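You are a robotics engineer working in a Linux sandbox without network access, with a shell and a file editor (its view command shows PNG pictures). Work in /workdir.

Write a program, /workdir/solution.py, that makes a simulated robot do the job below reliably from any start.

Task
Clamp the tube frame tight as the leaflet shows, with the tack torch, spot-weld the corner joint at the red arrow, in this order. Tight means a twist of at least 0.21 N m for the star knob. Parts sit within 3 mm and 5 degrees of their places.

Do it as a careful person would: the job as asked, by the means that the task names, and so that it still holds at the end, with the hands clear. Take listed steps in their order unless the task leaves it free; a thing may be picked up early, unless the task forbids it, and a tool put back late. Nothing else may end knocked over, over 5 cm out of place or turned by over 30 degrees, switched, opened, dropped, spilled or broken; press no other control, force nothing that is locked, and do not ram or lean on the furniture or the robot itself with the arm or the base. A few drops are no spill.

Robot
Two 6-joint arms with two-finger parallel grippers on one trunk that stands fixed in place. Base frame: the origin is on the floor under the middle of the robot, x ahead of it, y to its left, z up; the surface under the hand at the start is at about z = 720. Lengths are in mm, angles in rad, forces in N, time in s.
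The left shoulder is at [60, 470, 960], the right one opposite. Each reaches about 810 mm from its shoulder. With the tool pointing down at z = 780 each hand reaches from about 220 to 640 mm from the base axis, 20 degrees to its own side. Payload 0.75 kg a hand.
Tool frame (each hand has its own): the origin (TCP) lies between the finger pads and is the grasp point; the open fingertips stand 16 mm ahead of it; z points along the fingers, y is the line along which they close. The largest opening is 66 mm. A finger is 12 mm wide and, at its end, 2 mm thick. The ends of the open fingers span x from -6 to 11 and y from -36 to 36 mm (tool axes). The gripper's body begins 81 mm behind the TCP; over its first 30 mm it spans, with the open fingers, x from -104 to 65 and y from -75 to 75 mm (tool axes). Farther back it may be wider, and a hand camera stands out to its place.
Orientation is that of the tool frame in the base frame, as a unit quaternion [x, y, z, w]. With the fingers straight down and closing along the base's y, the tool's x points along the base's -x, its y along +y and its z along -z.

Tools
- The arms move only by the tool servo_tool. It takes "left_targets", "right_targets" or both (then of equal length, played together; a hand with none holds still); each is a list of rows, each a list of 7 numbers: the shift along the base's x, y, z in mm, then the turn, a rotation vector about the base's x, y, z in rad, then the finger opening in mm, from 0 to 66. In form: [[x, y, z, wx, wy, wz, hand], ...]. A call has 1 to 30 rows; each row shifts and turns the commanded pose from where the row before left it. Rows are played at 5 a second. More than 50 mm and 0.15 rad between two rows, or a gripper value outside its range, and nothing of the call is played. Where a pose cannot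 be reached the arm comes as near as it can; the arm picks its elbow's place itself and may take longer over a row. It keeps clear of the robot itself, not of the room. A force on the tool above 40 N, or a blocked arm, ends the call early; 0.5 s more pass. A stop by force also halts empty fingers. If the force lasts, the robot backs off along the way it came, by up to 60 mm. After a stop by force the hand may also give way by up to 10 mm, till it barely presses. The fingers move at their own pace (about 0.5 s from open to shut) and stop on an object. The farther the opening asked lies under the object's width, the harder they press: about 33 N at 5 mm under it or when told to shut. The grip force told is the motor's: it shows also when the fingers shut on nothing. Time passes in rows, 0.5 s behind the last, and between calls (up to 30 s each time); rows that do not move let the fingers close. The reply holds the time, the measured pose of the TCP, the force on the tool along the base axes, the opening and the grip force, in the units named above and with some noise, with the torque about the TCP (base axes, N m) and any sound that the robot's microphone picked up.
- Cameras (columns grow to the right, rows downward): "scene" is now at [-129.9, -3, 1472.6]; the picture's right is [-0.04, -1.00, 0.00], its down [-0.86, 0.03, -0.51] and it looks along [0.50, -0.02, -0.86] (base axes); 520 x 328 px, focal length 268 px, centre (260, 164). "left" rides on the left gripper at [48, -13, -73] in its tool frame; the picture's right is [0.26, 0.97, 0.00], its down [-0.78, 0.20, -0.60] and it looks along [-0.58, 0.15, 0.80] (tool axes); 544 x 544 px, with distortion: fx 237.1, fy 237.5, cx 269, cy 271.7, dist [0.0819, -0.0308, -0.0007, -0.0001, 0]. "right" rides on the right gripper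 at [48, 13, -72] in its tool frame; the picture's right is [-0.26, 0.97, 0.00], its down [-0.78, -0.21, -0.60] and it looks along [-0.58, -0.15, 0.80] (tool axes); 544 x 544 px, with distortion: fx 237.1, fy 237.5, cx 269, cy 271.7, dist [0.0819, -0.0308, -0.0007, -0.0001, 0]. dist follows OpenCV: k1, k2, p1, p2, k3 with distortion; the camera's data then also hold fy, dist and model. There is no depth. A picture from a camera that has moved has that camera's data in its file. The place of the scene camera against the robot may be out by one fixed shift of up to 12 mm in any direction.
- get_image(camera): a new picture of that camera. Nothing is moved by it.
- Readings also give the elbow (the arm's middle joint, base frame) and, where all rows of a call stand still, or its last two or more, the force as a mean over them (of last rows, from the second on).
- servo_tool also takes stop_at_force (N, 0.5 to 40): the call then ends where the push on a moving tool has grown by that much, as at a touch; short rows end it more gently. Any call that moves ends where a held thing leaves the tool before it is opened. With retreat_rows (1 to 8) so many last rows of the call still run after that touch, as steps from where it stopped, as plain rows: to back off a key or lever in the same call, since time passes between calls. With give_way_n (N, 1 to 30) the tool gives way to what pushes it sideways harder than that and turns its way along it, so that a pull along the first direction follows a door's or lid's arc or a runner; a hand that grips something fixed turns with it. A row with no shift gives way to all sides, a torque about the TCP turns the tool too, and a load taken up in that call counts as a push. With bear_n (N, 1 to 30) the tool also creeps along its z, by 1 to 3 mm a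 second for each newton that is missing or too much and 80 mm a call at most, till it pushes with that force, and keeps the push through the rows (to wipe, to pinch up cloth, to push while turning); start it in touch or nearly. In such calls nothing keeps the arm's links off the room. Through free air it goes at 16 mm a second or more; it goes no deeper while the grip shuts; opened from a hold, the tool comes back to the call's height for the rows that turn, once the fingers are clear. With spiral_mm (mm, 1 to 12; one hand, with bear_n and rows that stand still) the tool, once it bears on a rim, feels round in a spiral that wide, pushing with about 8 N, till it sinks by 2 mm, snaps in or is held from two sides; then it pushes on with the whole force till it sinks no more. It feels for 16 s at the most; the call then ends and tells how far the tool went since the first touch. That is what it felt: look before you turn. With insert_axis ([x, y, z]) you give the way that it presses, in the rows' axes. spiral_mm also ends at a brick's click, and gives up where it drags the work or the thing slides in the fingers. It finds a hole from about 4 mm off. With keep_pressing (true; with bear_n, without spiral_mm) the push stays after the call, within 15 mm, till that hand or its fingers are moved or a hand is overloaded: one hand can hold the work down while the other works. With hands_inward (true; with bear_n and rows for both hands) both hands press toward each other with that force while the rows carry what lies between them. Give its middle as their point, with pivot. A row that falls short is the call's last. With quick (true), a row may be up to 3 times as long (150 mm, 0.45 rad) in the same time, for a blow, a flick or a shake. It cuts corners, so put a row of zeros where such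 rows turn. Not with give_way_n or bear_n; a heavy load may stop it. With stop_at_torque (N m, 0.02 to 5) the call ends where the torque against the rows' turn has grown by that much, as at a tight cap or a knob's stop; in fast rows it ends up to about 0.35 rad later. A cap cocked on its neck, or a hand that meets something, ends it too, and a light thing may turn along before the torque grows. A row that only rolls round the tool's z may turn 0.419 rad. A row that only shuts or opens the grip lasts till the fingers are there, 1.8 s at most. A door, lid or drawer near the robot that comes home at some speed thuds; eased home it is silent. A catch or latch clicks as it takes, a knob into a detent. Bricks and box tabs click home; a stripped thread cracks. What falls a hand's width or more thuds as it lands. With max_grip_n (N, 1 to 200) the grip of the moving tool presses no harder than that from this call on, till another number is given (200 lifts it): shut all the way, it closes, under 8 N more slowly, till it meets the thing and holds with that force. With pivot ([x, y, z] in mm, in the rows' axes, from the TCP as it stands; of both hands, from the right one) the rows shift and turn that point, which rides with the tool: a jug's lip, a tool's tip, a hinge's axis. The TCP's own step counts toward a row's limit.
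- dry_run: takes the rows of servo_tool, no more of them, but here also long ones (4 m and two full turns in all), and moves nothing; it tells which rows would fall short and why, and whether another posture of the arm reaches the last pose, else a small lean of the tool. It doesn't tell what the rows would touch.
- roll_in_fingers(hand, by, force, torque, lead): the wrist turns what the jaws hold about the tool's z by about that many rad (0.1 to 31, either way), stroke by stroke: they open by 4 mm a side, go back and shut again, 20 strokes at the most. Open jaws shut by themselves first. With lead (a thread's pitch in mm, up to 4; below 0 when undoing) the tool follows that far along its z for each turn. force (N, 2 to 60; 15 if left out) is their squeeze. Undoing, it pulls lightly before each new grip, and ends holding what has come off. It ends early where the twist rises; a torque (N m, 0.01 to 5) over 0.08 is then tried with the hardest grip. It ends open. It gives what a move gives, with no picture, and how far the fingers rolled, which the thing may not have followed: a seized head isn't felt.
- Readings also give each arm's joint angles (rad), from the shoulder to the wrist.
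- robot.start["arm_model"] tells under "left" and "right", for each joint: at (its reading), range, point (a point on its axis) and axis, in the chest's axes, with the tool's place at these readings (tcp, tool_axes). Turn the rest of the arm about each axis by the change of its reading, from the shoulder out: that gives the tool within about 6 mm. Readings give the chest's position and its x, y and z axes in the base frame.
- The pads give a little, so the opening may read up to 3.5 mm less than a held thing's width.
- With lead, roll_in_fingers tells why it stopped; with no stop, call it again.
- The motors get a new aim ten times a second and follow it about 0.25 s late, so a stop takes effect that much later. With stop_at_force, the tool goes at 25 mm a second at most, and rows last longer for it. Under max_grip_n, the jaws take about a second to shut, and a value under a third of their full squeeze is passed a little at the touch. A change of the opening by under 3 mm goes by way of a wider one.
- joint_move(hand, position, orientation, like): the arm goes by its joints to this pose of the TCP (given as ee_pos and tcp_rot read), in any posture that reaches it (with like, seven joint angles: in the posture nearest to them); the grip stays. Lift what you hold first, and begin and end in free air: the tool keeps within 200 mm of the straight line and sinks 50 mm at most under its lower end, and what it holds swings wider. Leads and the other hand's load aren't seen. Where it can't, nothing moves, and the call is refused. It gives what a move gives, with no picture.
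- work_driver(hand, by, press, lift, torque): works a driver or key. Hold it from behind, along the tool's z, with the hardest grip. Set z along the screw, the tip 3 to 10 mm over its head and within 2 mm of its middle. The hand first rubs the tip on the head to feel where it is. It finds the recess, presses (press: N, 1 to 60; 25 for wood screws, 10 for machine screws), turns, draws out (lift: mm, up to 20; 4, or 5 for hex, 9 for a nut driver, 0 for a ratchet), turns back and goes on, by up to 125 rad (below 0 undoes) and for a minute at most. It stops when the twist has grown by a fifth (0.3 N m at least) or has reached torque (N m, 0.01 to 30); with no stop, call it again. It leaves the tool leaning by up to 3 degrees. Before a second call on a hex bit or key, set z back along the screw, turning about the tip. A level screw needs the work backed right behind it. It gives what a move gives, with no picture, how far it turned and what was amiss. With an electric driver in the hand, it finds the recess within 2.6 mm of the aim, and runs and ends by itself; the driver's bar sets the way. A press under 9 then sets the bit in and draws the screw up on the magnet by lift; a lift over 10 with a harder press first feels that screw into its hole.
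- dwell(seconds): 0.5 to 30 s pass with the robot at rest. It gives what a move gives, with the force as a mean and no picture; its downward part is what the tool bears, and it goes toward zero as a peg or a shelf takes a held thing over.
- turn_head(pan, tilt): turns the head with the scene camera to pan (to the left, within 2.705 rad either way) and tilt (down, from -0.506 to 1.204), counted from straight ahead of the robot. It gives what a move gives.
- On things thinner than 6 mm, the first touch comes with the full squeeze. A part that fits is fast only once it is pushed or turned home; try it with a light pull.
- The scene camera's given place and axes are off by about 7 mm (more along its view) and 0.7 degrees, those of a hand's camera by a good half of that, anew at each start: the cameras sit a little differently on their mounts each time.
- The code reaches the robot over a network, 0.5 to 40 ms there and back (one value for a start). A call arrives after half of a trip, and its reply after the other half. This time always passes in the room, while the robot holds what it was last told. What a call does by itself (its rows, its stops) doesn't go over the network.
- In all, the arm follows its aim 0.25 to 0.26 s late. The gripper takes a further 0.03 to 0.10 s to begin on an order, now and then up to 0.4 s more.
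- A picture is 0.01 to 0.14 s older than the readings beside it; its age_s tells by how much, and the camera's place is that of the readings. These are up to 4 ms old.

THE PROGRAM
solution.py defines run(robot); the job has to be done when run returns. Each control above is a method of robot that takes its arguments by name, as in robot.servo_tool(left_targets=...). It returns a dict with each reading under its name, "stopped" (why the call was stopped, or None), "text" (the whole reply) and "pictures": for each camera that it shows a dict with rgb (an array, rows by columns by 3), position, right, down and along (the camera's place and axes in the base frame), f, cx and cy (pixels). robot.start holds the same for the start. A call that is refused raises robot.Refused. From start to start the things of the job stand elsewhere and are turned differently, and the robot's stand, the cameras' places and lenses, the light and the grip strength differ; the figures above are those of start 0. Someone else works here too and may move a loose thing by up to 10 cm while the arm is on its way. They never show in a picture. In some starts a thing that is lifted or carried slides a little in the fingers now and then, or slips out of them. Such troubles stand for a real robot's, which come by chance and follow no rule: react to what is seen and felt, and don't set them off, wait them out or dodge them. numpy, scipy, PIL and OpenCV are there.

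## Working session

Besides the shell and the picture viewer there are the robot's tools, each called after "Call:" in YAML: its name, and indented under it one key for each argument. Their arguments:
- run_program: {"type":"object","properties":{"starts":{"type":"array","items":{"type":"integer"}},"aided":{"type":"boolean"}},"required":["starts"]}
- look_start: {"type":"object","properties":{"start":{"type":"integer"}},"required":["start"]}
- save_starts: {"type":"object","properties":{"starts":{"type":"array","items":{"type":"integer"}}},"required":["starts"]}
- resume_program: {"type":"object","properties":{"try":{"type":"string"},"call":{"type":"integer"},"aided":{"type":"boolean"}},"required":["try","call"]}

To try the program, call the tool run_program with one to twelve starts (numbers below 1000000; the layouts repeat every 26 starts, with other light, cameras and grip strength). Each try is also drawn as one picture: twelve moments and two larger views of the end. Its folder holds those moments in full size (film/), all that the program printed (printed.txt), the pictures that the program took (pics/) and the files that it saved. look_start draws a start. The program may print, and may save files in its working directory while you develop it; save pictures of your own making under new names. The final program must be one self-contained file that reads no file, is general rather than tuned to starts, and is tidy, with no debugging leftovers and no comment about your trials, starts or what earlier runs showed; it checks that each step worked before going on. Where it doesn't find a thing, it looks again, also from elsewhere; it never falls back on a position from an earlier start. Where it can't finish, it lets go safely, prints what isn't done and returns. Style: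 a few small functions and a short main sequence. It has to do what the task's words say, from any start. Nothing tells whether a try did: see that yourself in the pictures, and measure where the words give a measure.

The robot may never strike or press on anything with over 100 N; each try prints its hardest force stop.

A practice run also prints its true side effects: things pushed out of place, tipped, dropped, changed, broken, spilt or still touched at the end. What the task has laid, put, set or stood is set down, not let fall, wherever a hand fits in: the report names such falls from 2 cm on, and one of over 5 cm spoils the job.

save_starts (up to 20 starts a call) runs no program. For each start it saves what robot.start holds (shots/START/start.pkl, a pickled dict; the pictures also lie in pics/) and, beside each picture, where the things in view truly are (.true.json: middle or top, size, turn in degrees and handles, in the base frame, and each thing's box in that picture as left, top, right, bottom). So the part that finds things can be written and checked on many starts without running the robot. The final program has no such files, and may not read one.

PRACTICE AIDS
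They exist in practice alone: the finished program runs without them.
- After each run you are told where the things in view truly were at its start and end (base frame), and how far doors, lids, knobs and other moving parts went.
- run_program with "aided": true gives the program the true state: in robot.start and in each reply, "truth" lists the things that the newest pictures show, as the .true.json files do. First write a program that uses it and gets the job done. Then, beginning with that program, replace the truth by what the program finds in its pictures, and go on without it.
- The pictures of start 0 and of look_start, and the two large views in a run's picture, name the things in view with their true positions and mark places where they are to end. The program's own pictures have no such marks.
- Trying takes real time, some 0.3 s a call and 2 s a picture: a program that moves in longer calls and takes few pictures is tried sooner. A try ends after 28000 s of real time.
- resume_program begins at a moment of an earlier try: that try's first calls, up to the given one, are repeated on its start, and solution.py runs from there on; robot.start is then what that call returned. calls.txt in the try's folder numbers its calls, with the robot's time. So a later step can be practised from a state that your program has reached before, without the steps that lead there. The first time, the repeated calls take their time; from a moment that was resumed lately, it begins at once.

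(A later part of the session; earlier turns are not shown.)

View /workdir/tmp/a.png

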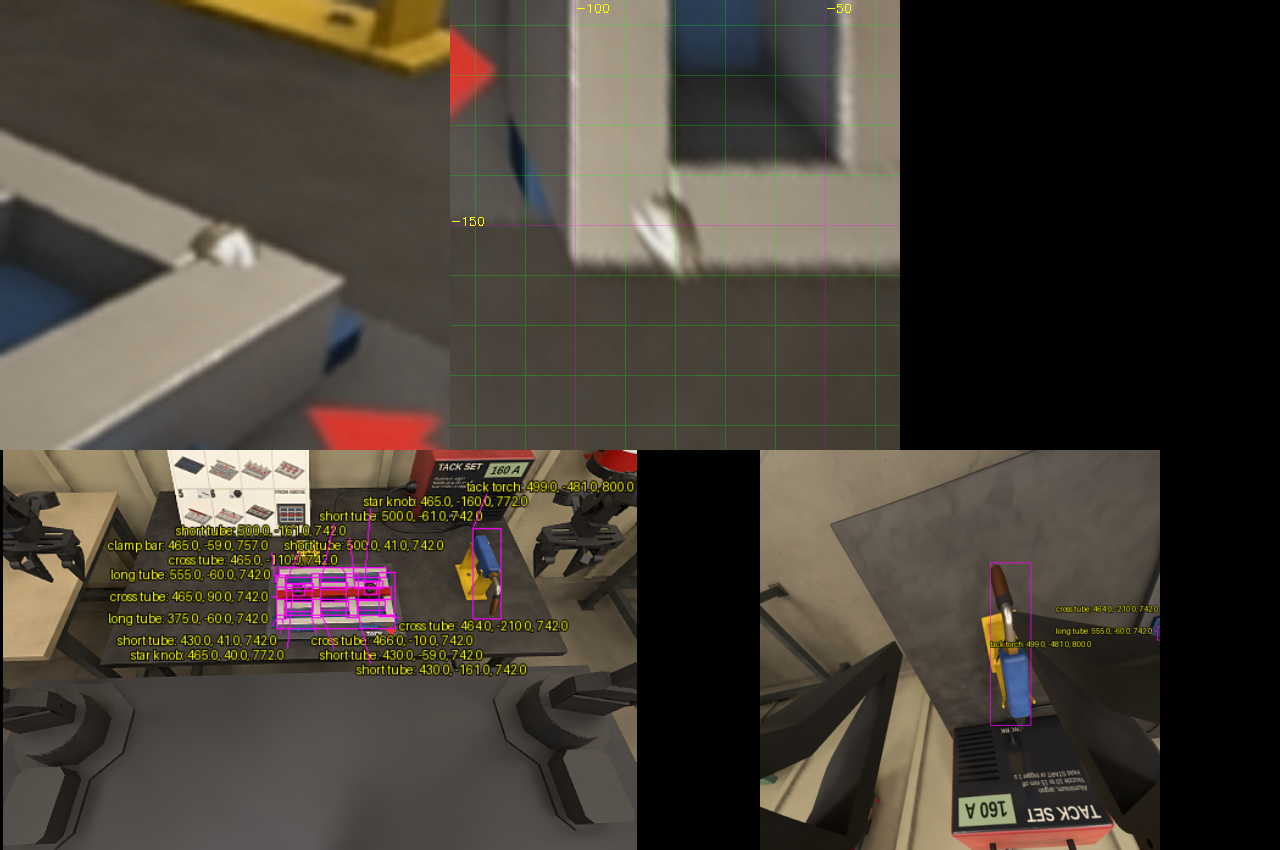

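```bash
cd /workdir && ls && wc -l src/*.py && cat src/a_geometry.py src/b_vision.py
```

```text
__pycache__
build.py
dbg.py
exp
jigfit.py
kin.py
ld.py
lg.sh
lib.py
mont.py
pics
runs
shots
show.py
solution.py
src
start0
tmp
vis.py
  105 src/a_geometry.py
  212 src/b_vision.py
  202 src/c_parts.py
  248 src/d_arm.py
  151 src/e_plan.py
  293 src/f_cell.py
   84 src/g_fit.py
  105 src/h_knob.py
   31 src/z_main.py
 1431 total
"""Builds the tube frame in its jig, clamps it and tacks the marked corner.

Lengths are in mm. The world frame is the jig's: its origin is the middle of the
plate's top, x points away from the robot, y to the left and z up. Each arm is
calibrated against the jig's blue blocks through its own hand camera.
"""
import itertools

import cv2
import numpy as np
from scipy.optimize import least_squares
from scipy.spatial.transform import Rotation

BENCH_HEIGHT, TABLE = 720.0, -12.0
DEG = np.pi / 180
DOWN = np.diag([-1.0, 1.0, -1.0, 1.0])


def log(*a):  #DBG
    print(CELL.robot.stamp() if CELL else "", *a, file=LOG, flush=True)  #DBG
CELL, LOG = None, None  #DBG
np.set_printoptions(precision=2, suppress=True, linewidth=200)  #DBG
class Failed(Exception):
    """A step that could not be done."""


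    """Something is not as expected: look, and try the step again."""


# ---------------------------------------------------------------- poses

def shift(x=0.0, y=0.0, z=0.0):
    pose = np.eye(4)
    pose[:3, 3] = x, y, z
    return pose


def twist(v):
    """Pose of a shift v[:3] and a rotation vector v[3:]; also of a stack of them."""
    v = np.array(v, float)
    pose = np.zeros(v.shape[:-1] + (4, 4))
    pose[..., :3, :3] = Rotation.from_rotvec(v[..., 3:]).as_matrix()
    pose[..., :3, 3] = v[..., :3]
    pose[..., 3, 3] = 1
    return pose


def untwist(pose):
    return np.r_[pose[:3, 3], Rotation.from_matrix(pose[:3, :3]).as_rotvec()]


def turn(axis, angle):
    pose, i, j = np.eye(4), (axis + 1) % 3, (axis + 2) % 3
    pose[i, i] = pose[j, j] = np.cos(angle)
    pose[j, i], pose[i, j] = np.sin(angle), -np.sin(angle)
    return pose


def rx(angle):
    return turn(0, angle)


def ry(angle):
    return turn(1, angle)


def rz(angle):
    return turn(2, angle)


def flat(x, y, z, yaw=0.0):
    return shift(x, y, z) @ rz(yaw)


def frame(origin, *axes):
    pose = shift(*origin)
    pose[:3, :3] = Rotation.from_matrix(np.array(axes).T).as_matrix()
    return pose


def apply(pose, points):
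    """Points carried by a pose; a stack of poses gives a stack of point sets."""
    moved = np.asarray(points, float) @ np.swapaxes(pose[..., :3, :3], -1, -2)
    return moved + (pose[:3, 3] if pose.ndim == 2 else pose[:, None, :3, 3])


def yaw_of(pose):
    return np.arctan2(pose[1, 0], pose[0, 0])


def wrap(angle, period=2 * np.pi):
    return (angle + period / 2) % period - period / 2


def circle(count):
    angles = np.arange(count) * 2 * np.pi / count
    return np.stack([np.cos(angles), np.sin(angles)], 1)


def grid(*axes):
    return np.stack(np.meshgrid(*axes, indexing="ij"), -1).reshape(-1, len(axes)).astype(float)


inv, norm = np.linalg.inv, np.linalg.norm


# ---------------------------------------------------------------- pictures

class Picture:
    """A picture with its lens. `read` is the camera's pose as the robot reads it,
    `pose` the best estimate of it in the world, `hidden` what the fingers cover."""

    def __init__(self, data):
        self.rgb = data["rgb"].astype(np.float32)
        self.grey = self.rgb.mean(2)
        self.read = frame(*(data[key] for key in ("position", "right", "down", "along")))
        self.focal = np.array([data["f"], data.get("fy", data["f"])])
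        self.centre = np.array([data["cx"], data["cy"]])
        self.lens = data.get("dist", np.zeros(5))
        self.pose = self.read
        self.hidden = np.zeros(self.grey.shape, np.float32)

    def distort(self, xy):
        k1, k2, p1, p2, k3 = self.lens
        x, y = xy[..., 0], xy[..., 1]
        r2 = np.minimum(x * x + y * y, 3.0)
        gain = 1 + r2 * (k1 + r2 * (k2 + r2 * k3))
        return np.stack([x * gain + 2 * p1 * x * y + p2 * (r2 + 2 * x * x),
                         y * gain + p1 * (r2 + 2 * y * y) + 2 * p2 * x * y], -1)

    def pixels(self, points):
        """Pixels of points given in the camera's frame."""
        xy = np.clip(points[..., :2] / np.maximum(points[..., 2:], 0.1), -4, 4)
        return self.distort(xy) * self.focal + self.centre

    def project(self, points):
        return self.pixels(apply(inv(self.pose), points))

    def rays(self, pixels):
        """World directions in which pixels look."""
        xy = seen = (np.asarray(pixels, float) - self.centre) / self.focal
        for _ in range(10):
            xy = xy + seen - self.distort(xy)
        rays = np.concatenate([xy, np.ones_like(xy[..., :1])], -1) @ self.pose[:3, :3].T
        return rays / norm(rays, axis=-1, keepdims=True)

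    def on_plane(self, pixels, z):
        rays = self.rays(pixels)
        return self.pose[:3, 3] + rays * (z - self.pose[2, 3]) / np.minimum(rays[..., 2:], -1e-3)

    def shows(self, pixels):
        return sample(self.hidden, pixels, outside=1.0) < 0.01

    def blueness(self):
        red, _, blue = cv2.split(cv2.GaussianBlur(self.rgb, (0, 0), 0.6))
        return (blue - red) / (blue + red + 12)


def sample(image, pixels, outside=0.0):
    """Values of an image at any array of pixels."""
    at = np.asarray(pixels, np.float32).reshape(-1, 2)
    padded = np.resize(at, (len(at) // 1000 + 1, 1000, 2)) if len(at) else np.zeros((1, 1, 2), np.float32)
    values = cv2.remap(image, padded, None, cv2.INTER_LINEAR, borderValue=(outside,) * 3)
    return values.reshape(-1, *image.shape[2:])[:len(at)].reshape(np.shape(pixels)[:-1] + image.shape[2:])


def blobs(mask, least):
    """Pixel coordinates of each connected patch of at least that many pixels."""
    count, labels, stats, _ = cv2.connectedComponentsWithStats(mask.astype(np.uint8), connectivity=4)
    return [np.argwhere(labels == i)[:, ::-1] for i in range(1, count) if stats[i, cv2.CC_STAT_AREA] >= least]


def outline(corners, spacing, margin=1.5):
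    """Samples along a level, counter-clockwise polygon: point, direction, outward normal."""
    corners, rows = np.array(corners, float), []
    for a, b in zip(corners, np.roll(corners, -1, 0)):
        length = norm(b - a)
        along = (b - a) / length
        for s in np.linspace(margin, length - margin, max(int(length / spacing) + 1, 8 if length > 18 else 3)):
            rows.append([a + s * along, along, np.cross(along, [0, 0, 1])])
    return np.array(rows)


def rectangle(x0, x1, y0, y1, z):
    return [(x0, y0, z), (x1, y0, z), (x1, y1, z), (x0, y1, z)]


def edge_pixels(pic, view, edges):
    """Pixels and outward pixel normals of edge samples; `view` is their frame seen from the camera."""
    at = pic.pixels(apply(view, edges[:, 0]))
    along = pic.pixels(apply(view, edges[:, 0] + 0.1 * edges[:, 1])) - at
    out = pic.pixels(apply(view, edges[:, 0] + 0.1 * edges[:, 2])) - at
    normal = along[..., ::-1] * [1, -1] / (norm(along, axis=-1, keepdims=True) + 1e-9)
    return at, normal * np.sign((normal * out).sum(-1, keepdims=True))


def find_steps(field, at, normal, reach):
    """Place and height of the field's best rise within `reach` pixels along each normal."""
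    offsets = np.arange(-reach - 1, reach + 1.01, 0.25)
    profile = sample(field, at[:, None] + offsets[:, None] * normal[:, None])
    rise, offsets = profile[:, 6:] - profile[:, :-6], offsets[3:-3]
    best = np.argmax((rise * (1 - 0.4 * (offsets / reach) ** 2))[:, 1:-1], 1) + 1
    near = abs(np.arange(len(offsets)) - best[:, None]) <= 6
    height = (rise * near).max(1)
    weight = np.maximum(rise - 0.6 * height[:, None], 0) * near + 1e-9 * near
    return at + ((weight * offsets).sum(1) / weight.sum(1))[:, None] * normal, height


def solve(errors, x, sigma, scale):
    """Robust least squares with a prior of zero +- sigma; gives the solution and its spread."""
    for _ in range(5):
        error = errors(x)
        slope = np.stack([(errors(x + 0.001 * step) - error) / 0.001 for step in np.diag(sigma)], 1)
        weighted = slope.T / (scale ** 2 + error ** 2) / 4
        spread = inv(weighted @ slope + np.eye(len(x)))
        x = x - sigma * (spread @ (weighted @ error + x / sigma))
    return x, spread * np.outer(sigma, sigma)


def behind(eye, points, boxes):
    """Which points are covered from `eye` by one of the boxes (pose, half size)."""
    covered = np.zeros(len(points), bool)
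    for pose, half in boxes:
        start = apply(inv(pose), eye)
        ray = apply(inv(pose), points) - start + 1e-9
        a, b = (-half - start) / ray, (half - start) / ray
        enter, leave = np.minimum(a, b).max(1), np.maximum(a, b).min(1)
        covered |= (enter < leave) & (leave > 0) & (enter < 1 - 2.5 / norm(ray, axis=1))
    return covered


# ---------------------------------------------------------------- the jig

BLOCK_TOP, BLOCK_WALL, CHAMFER = 7.8, 5.5, 2.3
BLOCKS = [(x0, x1, y - 39.65, y + 39.65)
          for x0, x1 in ((-79.65, -45.35), (-24.65, 24.65), (45.35, 79.65)) for y in (-100, 0, 100)]
BLOCKS += [(*sorted((sx * x0, sx * x1)), *sorted((sy * y0, sy * y1))) for sx in (-1, 1) for sy in (-1, 1)
           for x0, x1, y0, y1 in ((100.35, 113.45, 60.4, 119.6), (60.3, 99.6, 160.35, 173.5))]
BLOCK_CENTRES = np.array([((x0 + x1) / 2, (y0 + y1) / 2, BLOCK_WALL) for x0, x1, y0, y1 in BLOCKS])
BLOCK_AREAS = np.array([(x1 - x0 + 3) * (y1 - y0 + 3) for x0, x1, y0, y1 in BLOCKS])


def block_edges():
    """Samples on the blocks' level edges: point, direction, and the normals of both faces."""
    up, rows = np.array([0, 0, 1.0]), []
    for x0, x1, y0, y1 in BLOCKS:
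        for z, inset, faces in ((0, 0, (-9, 0)), (BLOCK_WALL, 0, (0, 1)), (BLOCK_TOP, CHAMFER, (1, 9))):
            for point, along, out in outline(rectangle(x0 + inset, x1 - inset, y0 + inset, y1 - inset, z), 5, 2.5):
                a, b = (np.sign(k) * up if abs(k) > 1 else out + k * up for k in faces)
                rows.append([point, along, a + b, a, b])
    return np.array(rows)


BLOCK_EDGES = block_edges()


def match_blocks(pic, sigma):
    """Moves the picture's pose so that its blue patches fall on the blocks, if enough of them do."""
    patches = [p for p in blobs(pic.blueness() > 0.12, 12) if pic.shows(p + [[[3, 3]], [[-3, -3]]]).all()]
    shapes = [cv2.minAreaRect(pic.on_plane(p, BLOCK_WALL)[:, :2].astype(np.float32)) for p in patches]
    if len(shapes) < 6:
        return False
    centres, areas = np.array([(*s[0], BLOCK_WALL) for s in shapes]), np.array([np.prod(s[1]) + 1 for s in shapes])
    alike = abs(np.log(areas[:, None] / BLOCK_AREAS)) < 0.75
    pixels = pic.project(centres)

    def pairs(points, limit):
        gaps = np.where(alike, norm(points[:, None] - BLOCK_CENTRES, axis=2), 1e3)
        return gaps.argmin(1), np.maximum(1 - (gaps.min(1) / limit) ** 2, 0)

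    guesses = [shift(*BLOCK_CENTRES[j]) @ rz(yaw) @ shift(*-centres[i])
               for i, j in np.argwhere(alike) for yaw in np.arange(-24, 25, 4) * DEG]
    if not guesses:
        return False
    pic.pose = max(guesses, key=lambda guess: pairs(apply(guess, centres), 24)[1].sum()) @ pic.pose
    for limit in (24, 15, 10):
        block, good = pairs(pic.on_plane(pixels, BLOCK_WALL), limit)
        if (good > 0).sum() < 6:
            return False
        points, targets, start = BLOCK_CENTRES[block[good > 0]], pixels[good > 0], pic.pose
        x, _ = solve(lambda x: (pic.pixels(apply(inv(start @ twist(x)), points)) - targets).ravel(),
                     np.zeros(6), sigma, 1.0)
        pic.pose = start @ twist(x)
    return True


def track_jig(pic, sigma, boxes=(), reaches=(8, 4, 2)):
    """Refines the picture's pose on the blocks' outlines. Gives its spread, or None if they don't fit."""
    start, x, blue = pic.pose, np.zeros(6), pic.blueness()
    if (blue > 0.15).sum() < 100:
        return None
    field = pic.rgb[..., 0] - pic.rgb[..., 2] * np.median((pic.rgb[..., 0] / (pic.rgb[..., 2] + 1))[blue > 0.15])
    eye = start[:3, 3]
    facing = np.einsum("nfk,nk->nf", BLOCK_EDGES[:, 3:], eye - BLOCK_EDGES[:, 0]) > 0
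    edges = BLOCK_EDGES[facing[:, 0] != facing[:, 1]]
    blocks = [(shift(*c[:2], 0), np.array([(x1 - x0) / 2 - 1, (y1 - y0) / 2 - 1, BLOCK_WALL + 1]))
              for c, (x0, x1, y0, y1) in zip(BLOCK_CENTRES, BLOCKS)]
    edges = edges[~behind(eye, edges[:, 0], [*((pose, half + 1) for pose, half in boxes), *blocks])]
    for reach in reaches:
        at, normal = edge_pixels(pic, inv(start @ twist(x)), edges)
        found, height = find_steps(field, at, normal, reach)
        shown = pic.shows(at + 3 * normal) & pic.shows(at - 3 * normal)
        use = shown & (height > 5) & (sample(blue, found - 2 * normal) > 0.1) & (sample(blue, found + 2 * normal) < 0.06)
        if use.sum() < 30:
            return None

        def errors(x):
            return ((pic.pixels(apply(inv(start @ twist(x)), edges[use, 0])) - found[use]) * normal[use]).sum(1)

        x, spread = solve(errors, x, sigma, reach / 6)
    share = (abs(errors(x)) < 0.7).sum() / shown.sum()
    pic.info = (int(shown.sum()), int(use.sum()), round(share, 2), round(float(np.median(abs(errors(x)))), 2))  #DBG
    if share < 0.35:
        return None
    pic.pose = start @ twist(x)
    return spread
```

```bash
cd /workdir && cat src/c_parts.py src/d_arm.py
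```

```text
# ---------------------------------------------------------------- parts

SIZES = {"long tube": (320, 20, 20), "cross tube": (159, 20, 20), "short tube": (79, 20, 20),
         "clamp bar": (320, 25, 10), "star knob": (32, 32, 20)}
COUNTS = {"long tube": 2, "cross tube": 4, "short tube": 6, "clamp bar": 1, "star knob": 2}
HOLE, RING = 5.0, 6.0


class Part:
    """A part as a box about its middle, with x along its length."""

    def __init__(self, kind, pose):
        self.kind, self.pose, self.half = kind, pose, np.array(SIZES[kind]) / 2
        self.score, self.placed, self.lost = 0.0, False, False
        self.points = box_points(self.half, 8)
        if kind == "star knob":
            self.points = self.points[norm(self.points[:, :2], axis=1) < 17.5]

    @property
    def box(self):
        return self.pose, self.half * ([0.9, 0.9, 1] if self.kind == "star knob" else 1)

    @property
    def on_table(self):
        return self.pose[2, 3] - self.half[2] < TABLE + 1

    def off(self, pose):
        """How far the lower edges of both ends lie from where they would in that pose, along its axes."""
        ends = self.half * [[-1, 0, -1], [1, 0, -1]]
        return apply(inv(pose) @ self.pose, ends) - ends


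def box_points(half, spacing):
    """Points on the faces of a box."""
    points = grid(*(np.linspace(-h, h, int(2 * h / spacing) + 2) for h in half))
    return points[(abs(points) >= np.array(half) - 1e-6).any(1)]


def distance_to(box, points):
    """Signed distances of points from a box."""
    out = abs(apply(inv(box[0]), points)) - box[1]
    return norm(np.maximum(out, 0), axis=-1) + np.minimum(out.max(-1), 0)


def paint_of(pic, kind):
    """A picture in which parts of this kind are bright: by their metal, red paint or brass ring."""
    red, green, blue = cv2.split(pic.rgb)
    if kind == "star knob":
        return red - np.median(((red + 1) / (blue + 1))[(pic.grey > 25) & (pic.hidden == 0)]) * blue
    return red - green + 40 if kind == "clamp bar" else pic.rgb.min(2)


def rim(x, z, radius, outward):
    return [[(x + radius * u, radius * v, z), (-v, u, 0), (outward * u, outward * v, 0)] for u, v in circle(24)]


def box_edges(part, eye):
    """Edge samples of the top face, its holes and the foot of the side turned to the eye (in the part's frame),
    the edge that each belongs to, and for each edge how many pixels it may seem to lie off."""
    a, b, c = part.half
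    if part.kind == "star knob":
        return np.array(rim(0, c, RING, 1)), np.full(24, 4), np.ones(6)
    edges = outline(rectangle(-a, a, -b, b, c), 3.0, 2.5)
    group = np.round(np.arctan2(edges[:, 2, 1], edges[:, 2, 0]) / (np.pi / 2)).astype(int) % 4
    turned = np.array([eye[0] - a, eye[1] - b, -eye[0] - a, -eye[1] - b])
    side = (group % 2 == 1) & (turned[group] > 6)
    foot = edges[side] - [[0, 0, 2 * c], [0, 0, 0], [0, 0, 1]]
    holes = rim(-100, c, HOLE, -1) + rim(100, c, HOLE, -1) if part.kind == "clamp bar" else []
    blur = np.r_[np.where(turned > -2, 1.0, 0.2), 1.0, 1.0]
    return np.array([*edges, *foot, *holes]), np.r_[group, [4] * len(foot), [5] * len(holes)].astype(int), blur


class Outline:
    """The edges of a part as one picture shows them."""

    def __init__(self, pic, part, boxes, ends):
        self.pic, self.view, self.field = pic, inv(pic.pose) @ part.pose, -paint_of(pic, part.kind)
        self.edges, self.group, blur = box_edges(part, inv(self.view)[:3, 3])
        self.blur = blur * min(pic.focal[0] / norm(self.view[:3, 3]) + 0.2, 1.5)
        self.end = np.isin(self.group, (0, 2, 5))
        eye, points = pic.pose[:3, 3], apply(part.pose, self.edges[:, 0])
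        blend = behind(eye, eye + 4 * (points - eye), [(pose, half + 4) for pose, half in boxes if "tube" in part.kind])
        self.clear = ~behind(eye, points, boxes) & ~(self.end & {"all": False, "clear": blend, "none": True}[ends])

    def search(self, x, reach):
        at, self.normal = edge_pixels(self.pic, self.view @ twist(x), self.edges)
        self.found, height = find_steps(self.field, at, self.normal, reach)
        self.shown = self.clear & self.pic.shows(at + 2 * self.normal) & self.pic.shows(at - 2 * self.normal)
        self.weight = np.sqrt(np.clip(height / 40, 0, 1)) * (self.shown & (height > 7))

    def errors(self, x, bias):
        off = self.pic.pixels(apply(self.view @ twist(x), self.edges[:, 0])) - self.found
        return ((off * self.normal).sum(1) - bias[self.group]) * self.weight


def fit_box(pics, part, sigma, reaches, boxes=(), ends="all"):
    """Moves a part, within sigma along and about its own axes, onto its edges in the pictures; of its ends
    "all", "none" or those count that stand "clear" of the boxes behind them.
    Gives the share of its visible edges that were found: that of its sides or of its ends, if less."""
    outlines, x = [Outline(pic, part, boxes, ends) for pic in pics], np.zeros(6 + 6 * len(pics))

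    def errors(x):
        return np.concatenate([o.errors(x[:6], bias) for o, bias in zip(outlines, x[6:].reshape(-1, 6))])

    def every(name):
        return np.concatenate([getattr(o, name) for o in outlines])

    for reach in reaches:
        for o in outlines:
            o.search(x[:6], reach)
        if np.count_nonzero(every("weight")) < 12:
            return 0.0
        x, _ = solve(errors, x, np.r_[sigma, every("blur")], max(reach / 5, 0.4))
    good, shown, end = abs(errors(x)) < 0.9 * every("weight"), every("shown"), every("end")
    part.pose = part.pose @ twist(x[:6])
    part.info = (int((shown & ~end).sum()), int((good & ~end).sum()), int((shown & end).sum()), int((good & end).sum()))  #DBG
    sides, tips = ((good & which).sum() / (shown & which).sum() if (shown & which).sum() > 3 else 0.6 for which in (~end, end))
    return min(sides, 1.4 * tips)


def on_bench(points):
    """Which points lie on the bench, in front of the leaflet and the welder."""
    x, y = points[..., 0], points[..., 1]
    return (x > -205) & (x < np.where(y > 30, 265, 335)) & (abs(y) < 620)


def heights_under(points, supports):
    """The height of the topmost of these level boxes under each point."""
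    heights = np.full(len(points), TABLE)
    for pose, half in supports:
        over = (abs(apply(inv(pose), points))[:, :2] <= half[:2]).all(1)
        heights[over] = np.maximum(heights[over], pose[2, 3] + half[2])
    return heights


def lay(kind, x, y, yaw, supports):
    """A part lying level on what is there."""
    part = Part(kind, flat(x, y, 0, yaw))
    part.pose[2, 3] = heights_under(apply(part.pose, part.points * [0.9, 0.5, 0]), supports).max() + part.half[2]
    return part


def guess_bars(pic, kinds, supports):
    """Tubes or the bar as patches of the right length suggest them."""
    paint, thick = paint_of(pic, kinds[0]), SIZES[kinds[0]][2]
    ground = pic.on_plane(grid(*map(np.arange, paint.shape))[:, ::-1], TABLE + thick).reshape(*paint.shape, 3)
    bench = on_bench(ground) & (pic.hidden == 0)
    if bench.sum() < 500:
        return
    dark, bright = np.percentile(paint[bench], [40, 99.7])
    for level in (0.3, 0.45, 0.6, 0.75, 0.88):
        for patch in blobs((pic.hidden == 0) & (paint > dark + level * max(bright - dark, 40)), 25):
            for height in (TABLE, 0, BLOCK_TOP, 20) if bench[patch[:, 1], patch[:, 0]].mean() > 0.5 else ():
                centre, size, angle = cv2.minAreaRect(pic.on_plane(patch, height + thick)[:, :2].astype(np.float32))
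                for kind in kinds:
                    if -18 < max(size) - SIZES[kind][0] < 30 and 8 < min(size) < 50:
                        part = lay(kind, *centre, (angle + 90 * (size[0] < size[1])) * DEG, supports)
                        if abs(part.pose[2, 3] - thick / 2 - height) < 1:
                            yield part


def overlap(a, b):
    return distance_to(a.box, apply(b.pose, box_points(b.half * [1, 0, 0], 8))).min() < 3


def find_bars(pic, known, supports):
    """The tubes and the bar that the picture shows besides the known parts."""
    found, sigma = [], np.array([12, 12, 0.01, 1e-5, 1e-5, 0.1])
    for kinds in (["long tube", "cross tube", "short tube"], ["clamp bar"]):
        for part in guess_bars(pic, kinds, supports):
            scale = pic.focal[0] / norm(part.pose[:3, 3] - pic.pose[:3, 3])
            part.score = fit_box([pic], part, sigma, (max(10 * scale, 3), max(4 * scale, 2), 1.5))
            found.append(part)
    parts = []
    for part in sorted(found, key=lambda part: -part.score - part.half[0] / 1000):
        if part.score > 0.6 and not any(overlap(part, other) for other in (*known, *parts)):
            parts.append(part)
    return parts


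def find_knobs(pic, centre, radius, supports):
    """The knobs whose brass rings show about a point, the clearest first."""
    steps = np.arange(-radius, radius + 1)
    pixels = pic.project(grid(steps, steps, [0]) + centre).reshape(len(steps), len(steps), 2)
    brass = np.where(pic.shows(pixels), sample(paint_of(pic, "star knob"), pixels), 0).astype(np.float32)

    def moved(offset):
        return cv2.warpAffine(brass, np.c_[np.eye(2), offset], brass.shape)

    rises = [moved(4.9 * way) - np.maximum(moved(9.2 * way), brass) for way in circle(12)]
    score, knobs = np.partition(rises, 2, axis=0)[2], []
    for patch in blobs(score > 6, 1):
        v, u = patch[score[patch[:, 1], patch[:, 0]].argmax()]
        for height in (TABLE, 0, BLOCK_TOP, 20, 30):
            knob = lay("star knob", *pic.on_plane(pixels[u, v], height + 20)[:2], 0, supports)
            if knob.pose[2, 3] - 10 < height + 1:
                knob.score = score[u, v]
                knobs.append(knob)
                break
    return sorted(knobs, key=lambda knob: -knob.score)


# ---------------------------------------------------------------- arms

UPPER_ARM, BEND, FOREARM, HAND = 305.85, 0.196, 300.0, 199.8
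REACH, SHOULDER_END, OPEN = 598.0, 1.215, 66.0
STIFFNESS = np.array([1, 6, 5, 0.6, 1, 0.3])
CALIBRATION_PRIOR = np.array([15] * 3 + [0.02] * 3 + [0.04] * 6 + [4] * 3 + [0.007] * 3)
FINGERTIP = shift(2, 0, 16)
FINGER = np.array([(16, -4, 8, 0, 2), (-35, -27, 30, 3, 23), (-55, -27, 30, 5, 25), (-70, -22, 22, 7, 27)])
HAND_BODY = np.concatenate([box_points(half, spacing) + centre for centre, half, spacing in (
    ((0, 0, -86), (23, 76, 14), 12), ((53, 0, -81), (11, 22, 11), 8),
    ((-86, 0, -116), (27, 23, 22), 12), ((0, 0, -165), (38, 38, 60), 25))])
FINGER_POINTS = np.array([(x, y, z) for z, x0, x1, y0, y1 in np.array(
    [np.interp(np.arange(-16, 71, 5), -FINGER[:, 0], column) for column in FINGER.T]).T
    for x in np.linspace(x0, x1, int((x1 - x0) / 7) + 2) for y in (y0, y1)])


def finger(side, width):
    """Points on one finger, in the tool's frame."""
    return (FINGER_POINTS + [0, width / 2, 0]) * [1, side, 1]


def hand_points(width):
    return np.concatenate([finger(-1, width), finger(1, width), HAND_BODY])


def wrist_of(pose):
    return pose[:3, 3] - HAND * pose[:3, 2]


def lead(q, way):
    """How far a joint's aim must lie beyond q, against its sag and against its friction on that way."""
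    lever = np.sin(q[1] + BEND)
    friction, sag = np.array([1.8, 12.7 + 11 * lever, 7, 1.5, 4, 2.8]), np.array([0, 13.5 + 19 * lever, 9, 0, 0, 0])
    return (way * friction - sag) / 1000


def line(start, goal, pace):
    """Poses from after one pose straight up to another, `pace` mm apart at most."""
    way, spin = goal[:3, 3] - start[:3, 3], untwist(inv(start) @ goal)[3:]
    count = int(max(norm(way), 200 * norm(spin)) / pace) + 1
    return [shift(*u * way) @ start @ twist([0, 0, 0, *u * spin]) for u in np.arange(1, count + 1) / count]


class Arm:
    """One arm. Its joints stick within a band about their aim, which every move makes up for;
    its true pose differs from the read one by a model that is fitted to views of the jig."""

    def __init__(self, robot, side):
        self.robot, self.side, self.sign = robot, side, -1 if side == "left" else 1
        self.shoulder = np.add(robot.start["arm_model"][side]["point"][1], robot.start["chest position"])
        self.base = self.fitted_base = self.rough_base = np.eye(4)
        self.offsets, self.views, self.push = np.zeros(6), [], 0
        self.mount = self.read_mount = self.nominal_mount()
        self.grip, self.load, self.hold, self.first_hold, self.parked = OPEN, None, None, None, False
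        self.note(robot.start)
        self.anchor()

    def nominal_mount(self):
        right, along = np.array([-0.2564 * self.sign, 0.9666, 0]), np.array([-0.5769, -0.153 * self.sign, 0.8024])
        return frame((48.3, 13 * self.sign, -71.8), right, np.cross(along, right), along)

    def forward(self, q):
        """The tool's pose in the robot's frame as these joint readings tell it."""
        s = self.sign
        return (shift(*self.shoulder) @ rz(s * q[0]) @ ry(q[1] + BEND) @ shift(z=UPPER_ARM) @ ry(q[2] - BEND)
                @ shift(z=FOREARM) @ rz(s * q[3]) @ ry(q[4]) @ rz(s * q[5]) @ shift(z=HAND))

    def backward(self, pose):
        w = wrist_of(pose) - self.shoulder
        fold = np.arccos(np.clip((w @ w - UPPER_ARM ** 2 - FOREARM ** 2) / (2 * UPPER_ARM * FOREARM), -1, 0.98))
        lean = np.arctan2(norm(w[:2]), w[2]) - np.arctan2(FOREARM * np.sin(fold), UPPER_ARM + FOREARM * np.cos(fold))
        heading = np.arctan2(w[1], w[0])
        m = ry(-lean - fold) @ rz(-heading) @ pose
        return np.array([self.sign * heading, lean - BEND, fold + BEND, self.sign * np.arctan2(m[1, 2], m[0, 2]),
                         np.arccos(np.clip(m[2, 2], -1, 1)), self.sign * np.arctan2(m[2, 1], -m[2, 0])])

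    def pose_at(self, q):
        return self.base @ self.forward(q + self.offsets)

    def joints_for(self, pose):
        return self.backward(inv(self.base) @ pose) - self.offsets

    @property
    def pose(self):
        return self.pose_at(self.q)

    @property
    def root(self):
        return apply(self.base, self.shoulder)

    def spare_reach(self, pose):
        """By how many mm the arm could reach farther than this pose; below 0 if it cannot take it."""
        distance = norm(wrist_of(pose) - self.root)
        if not 200 < distance < REACH + 4:
            return -1.0
        q = self.joints_for(pose)
        if abs(q[3]) > 1.5 or not 0.25 < q[4] < 2.1 or abs(q[5]) > 2.92:
            return -1.0
        return min(REACH - distance, REACH - norm(wrist_of(self.forward(q)) - self.shoulder), 450 * (SHOULDER_END - q[1]))

    def rest_pose(self):
        return self.base @ shift(*self.shoulder + [300, -60 * self.sign, -20]) @ DOWN

    def view_of(self, spot, ahead, aside, height, yaw, lean):
        """A pose near a spot, counted along the way from the shoulder to it, and drawn back into reach."""
        heading = flat(*spot, 0, np.arctan2(*(spot - self.root[:2])[::-1]))
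        poses = [heading @ shift(ahead - back, aside, height) @ ry(-lean * DEG) @ rz(yaw * DEG) @ DOWN
                 for back in range(0, 400, 10)]
        return next((pose for pose in poses if self.spare_reach(pose) > 12), self.rest_pose())

    def way_over(self, start, goal, height):
        """Rows of joint values: straight up to that height, over by the joints, and straight down."""
        up, down = (shift(z=max(height - pose[2, 3], 0)) @ pose for pose in (start, goal))
        a, b = self.joints_for(up), self.joints_for(down)
        count = int(max(norm(up[:3, 3] - down[:3, 3]) / 36, abs(b - a).max() / 0.13)) + 2
        shares = np.linspace(0, 1, count + 1)[1:]
        over = [a + (b - a) * (u + u * u * (3 - 2 * u)) / 2 for u in shares]
        rise, sink = ([self.joints_for(pose) for pose in line(*ends, 18)] for ends in ((start, up), (down, goal)))
        return rise + over + sink

    def note(self, reply):
        self.reply, self.width = reply, reply[self.side + "_grip_width"]
        read = shift(*reply[self.side + "_ee_pos"])
        read[:3, :3] = Rotation.from_quat(reply[self.side + "_tcp_rot"]).as_matrix()
        self.q = self.backward(read)
        self.twist = float(np.dot(reply[self.side + "_ft_torque"], read[:3, 2]))
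        self.place_load()

    def place_load(self):
        if self.load:
            self.load.pose = self.pose @ self.hold

    def anchor(self, aim=None):
        """Starts afresh from where the arm is; the robot's own aim is known only if it is given."""
        self.aim, self.aim_known = self.forward(self.q) if aim is None else aim, aim is not None
        self.target, self.farthest, self.way, self.bias = self.q, self.q, np.zeros(6), np.zeros(6)

    def yielding(self, q):
        """The change of the joints' aims that pushes straight down, for each mm that the tool would give."""
        drop = np.array([(self.forward(q) - self.forward(q + step))[2, 3] for step in np.eye(6) / 1000]) * 1000
        return drop / STIFFNESS / (drop @ (drop / STIFFNESS))

    def rows_to(self, q):
        joints = q + self.bias + lead(q, self.way) + self.push * self.yielding(q)
        joints[1:3] = min(joints[1], SHOULDER_END), max(joints[2], BEND + 0.15)
        aim = self.forward(joints)
        step = np.r_[aim[:3, 3] - self.aim[:3, 3], untwist(aim @ inv(self.aim))[3:]]
        count = int(max(norm(step[:3]) / 48, norm(step[3:]) / 0.145)) + 1
        self.aim, self.target = aim, q
        return [[*step / count, self.grip]] * count

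    def send(self, rows, **options):
        """Plays rows. Gives True unless they were cut short."""
        for first in range(0, len(rows), 30):
            targets = [[float(v) for v in row] for row in rows[first:first + 30]]
            self.note(self.robot.servo_tool(**{self.side + "_targets": targets}, **options))
            cut = self.reply["stopped"] or "out of reach" in self.reply["text"]
            if cut:
                log("cut short", self.side, self.reply["stopped"], self.reply["text"].split("\n")[0])  #DBG
                self.anchor()
            if self.load and self.width < 2 * self.load.half[1] - 9:
                part, self.load = self.load, None
                part.lost = True
                raise Again(f"the {part.kind} slipped out")
            if cut:
                return False
        return True

    def play(self, joints, free=True, **options):
        """Goes through rows of joint values. In free air, what is left of the error is learnt."""
        rows, self.parked = [], False
        for q in joints:
            turned = np.where(abs(q - self.farthest) > 0.0012, np.sign(q - self.farthest), self.way)
            self.farthest = np.where(turned * (q - self.farthest) > 0, q, self.farthest)
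            shoulder_turned, self.way = turned[1] != self.way[1], turned
            if shoulder_turned:
                rows += self.rows_to(self.target)
            rows += self.rows_to(q)
        done = self.send(rows + [[0] * 6 + [self.grip]] * free, **options)
        if done and free:
            self.bias = np.clip(self.bias + 0.55 * (self.target - self.q), -0.06, 0.06)
        return done

    def go(self, *goals, pace=12.0, **options):
        """Moves in straight lines through world poses at `pace` mm a row."""
        poses = [self.pose_at(self.target)]
        for goal in goals:
            poses += line(poses[-1], goal, pace)
        return self.play([self.joints_for(pose) for pose in poses[1:]], **options)

    def settle(self, goal, tolerance, tries=4):
        """Goes to a pose, again and again till the tool is within the tolerances along its own axes.
        Gives False if something holds it far off."""
        for attempt in range(tries):
            self.go(goal)
            error = abs(apply(inv(goal), self.pose[:3, 3]))
            if (error < tolerance).all() or attempt and error.max() > 6:
                break
        return error.max() < 6

    def relax(self):
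        """Stops pushing, and stays where it is."""
        self.way, self.farthest = np.zeros(6), self.q
        self.send(self.rows_to(self.q))

    def set_grip(self, width, rows=4, **options):
        self.grip = float(np.clip(width, 0, OPEN))
        return self.send([[0] * 6 + [self.grip]] * rows, **options)

    def wait(self, seconds):
        self.note(self.robot.dwell(seconds=seconds))

    def jump(self, pose):
        """Moves by the robot's own planner, after which its aim is known."""
        q = self.joints_for(pose)
        aim = self.forward(q + lead(q, 0))
        self.note(self.robot.joint_move(hand=self.side, position=aim[:3, 3].tolist(),
                                        orientation=Rotation.from_matrix(aim[:3, :3]).as_quat().tolist(),
                                        like=np.insert(q, 2, 0).tolist()))
        self.anchor(aim)

    def picture(self):
        pic = Picture(self.robot.get_image(camera=self.side)["pictures"][self.side])
        self.q = self.backward(pic.read @ inv(self.read_mount))
        pic.pose = self.pose @ self.mount
        for side in (-1, 1):
            points = apply(inv(self.mount), finger(side, self.width + 0.7))
            for near in (points[:len(points) // 2], points[len(points) // 3:]):
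                hull = cv2.convexHull(pic.pixels(near[near[:, 2] > 5]).round().astype(np.int32))
                cv2.fillConvexPoly(pic.hidden, hull, 1.0)
        pic.hidden = cv2.dilate(pic.hidden, np.ones((3, 3)))
        return pic

    def calibrate(self, pic, spread):
        """Adds a view of the jig, and fits base, joint offsets and camera mount to all views."""
        def errors(y):
            x = y * CALIBRATION_PRIOR
            self.base, self.offsets = twist(x[:6]) @ self.rough_base, x[6:12]
            self.mount = self.read_mount @ twist(x[12:])
            return np.concatenate([weight @ untwist(inv(pose) @ self.pose_at(q) @ self.mount)
                                   for q, pose, weight in self.views] + [y])

        noise = spread + np.diag([0.5] * 3 + [0.0018] * 3) ** 2
        self.views.append((self.q, pic.pose, np.linalg.cholesky(inv(noise)).T))
        errors(least_squares(errors, np.zeros(18), loss="soft_l1", f_scale=2.0).x)
        self.fitted_base = self.base
```

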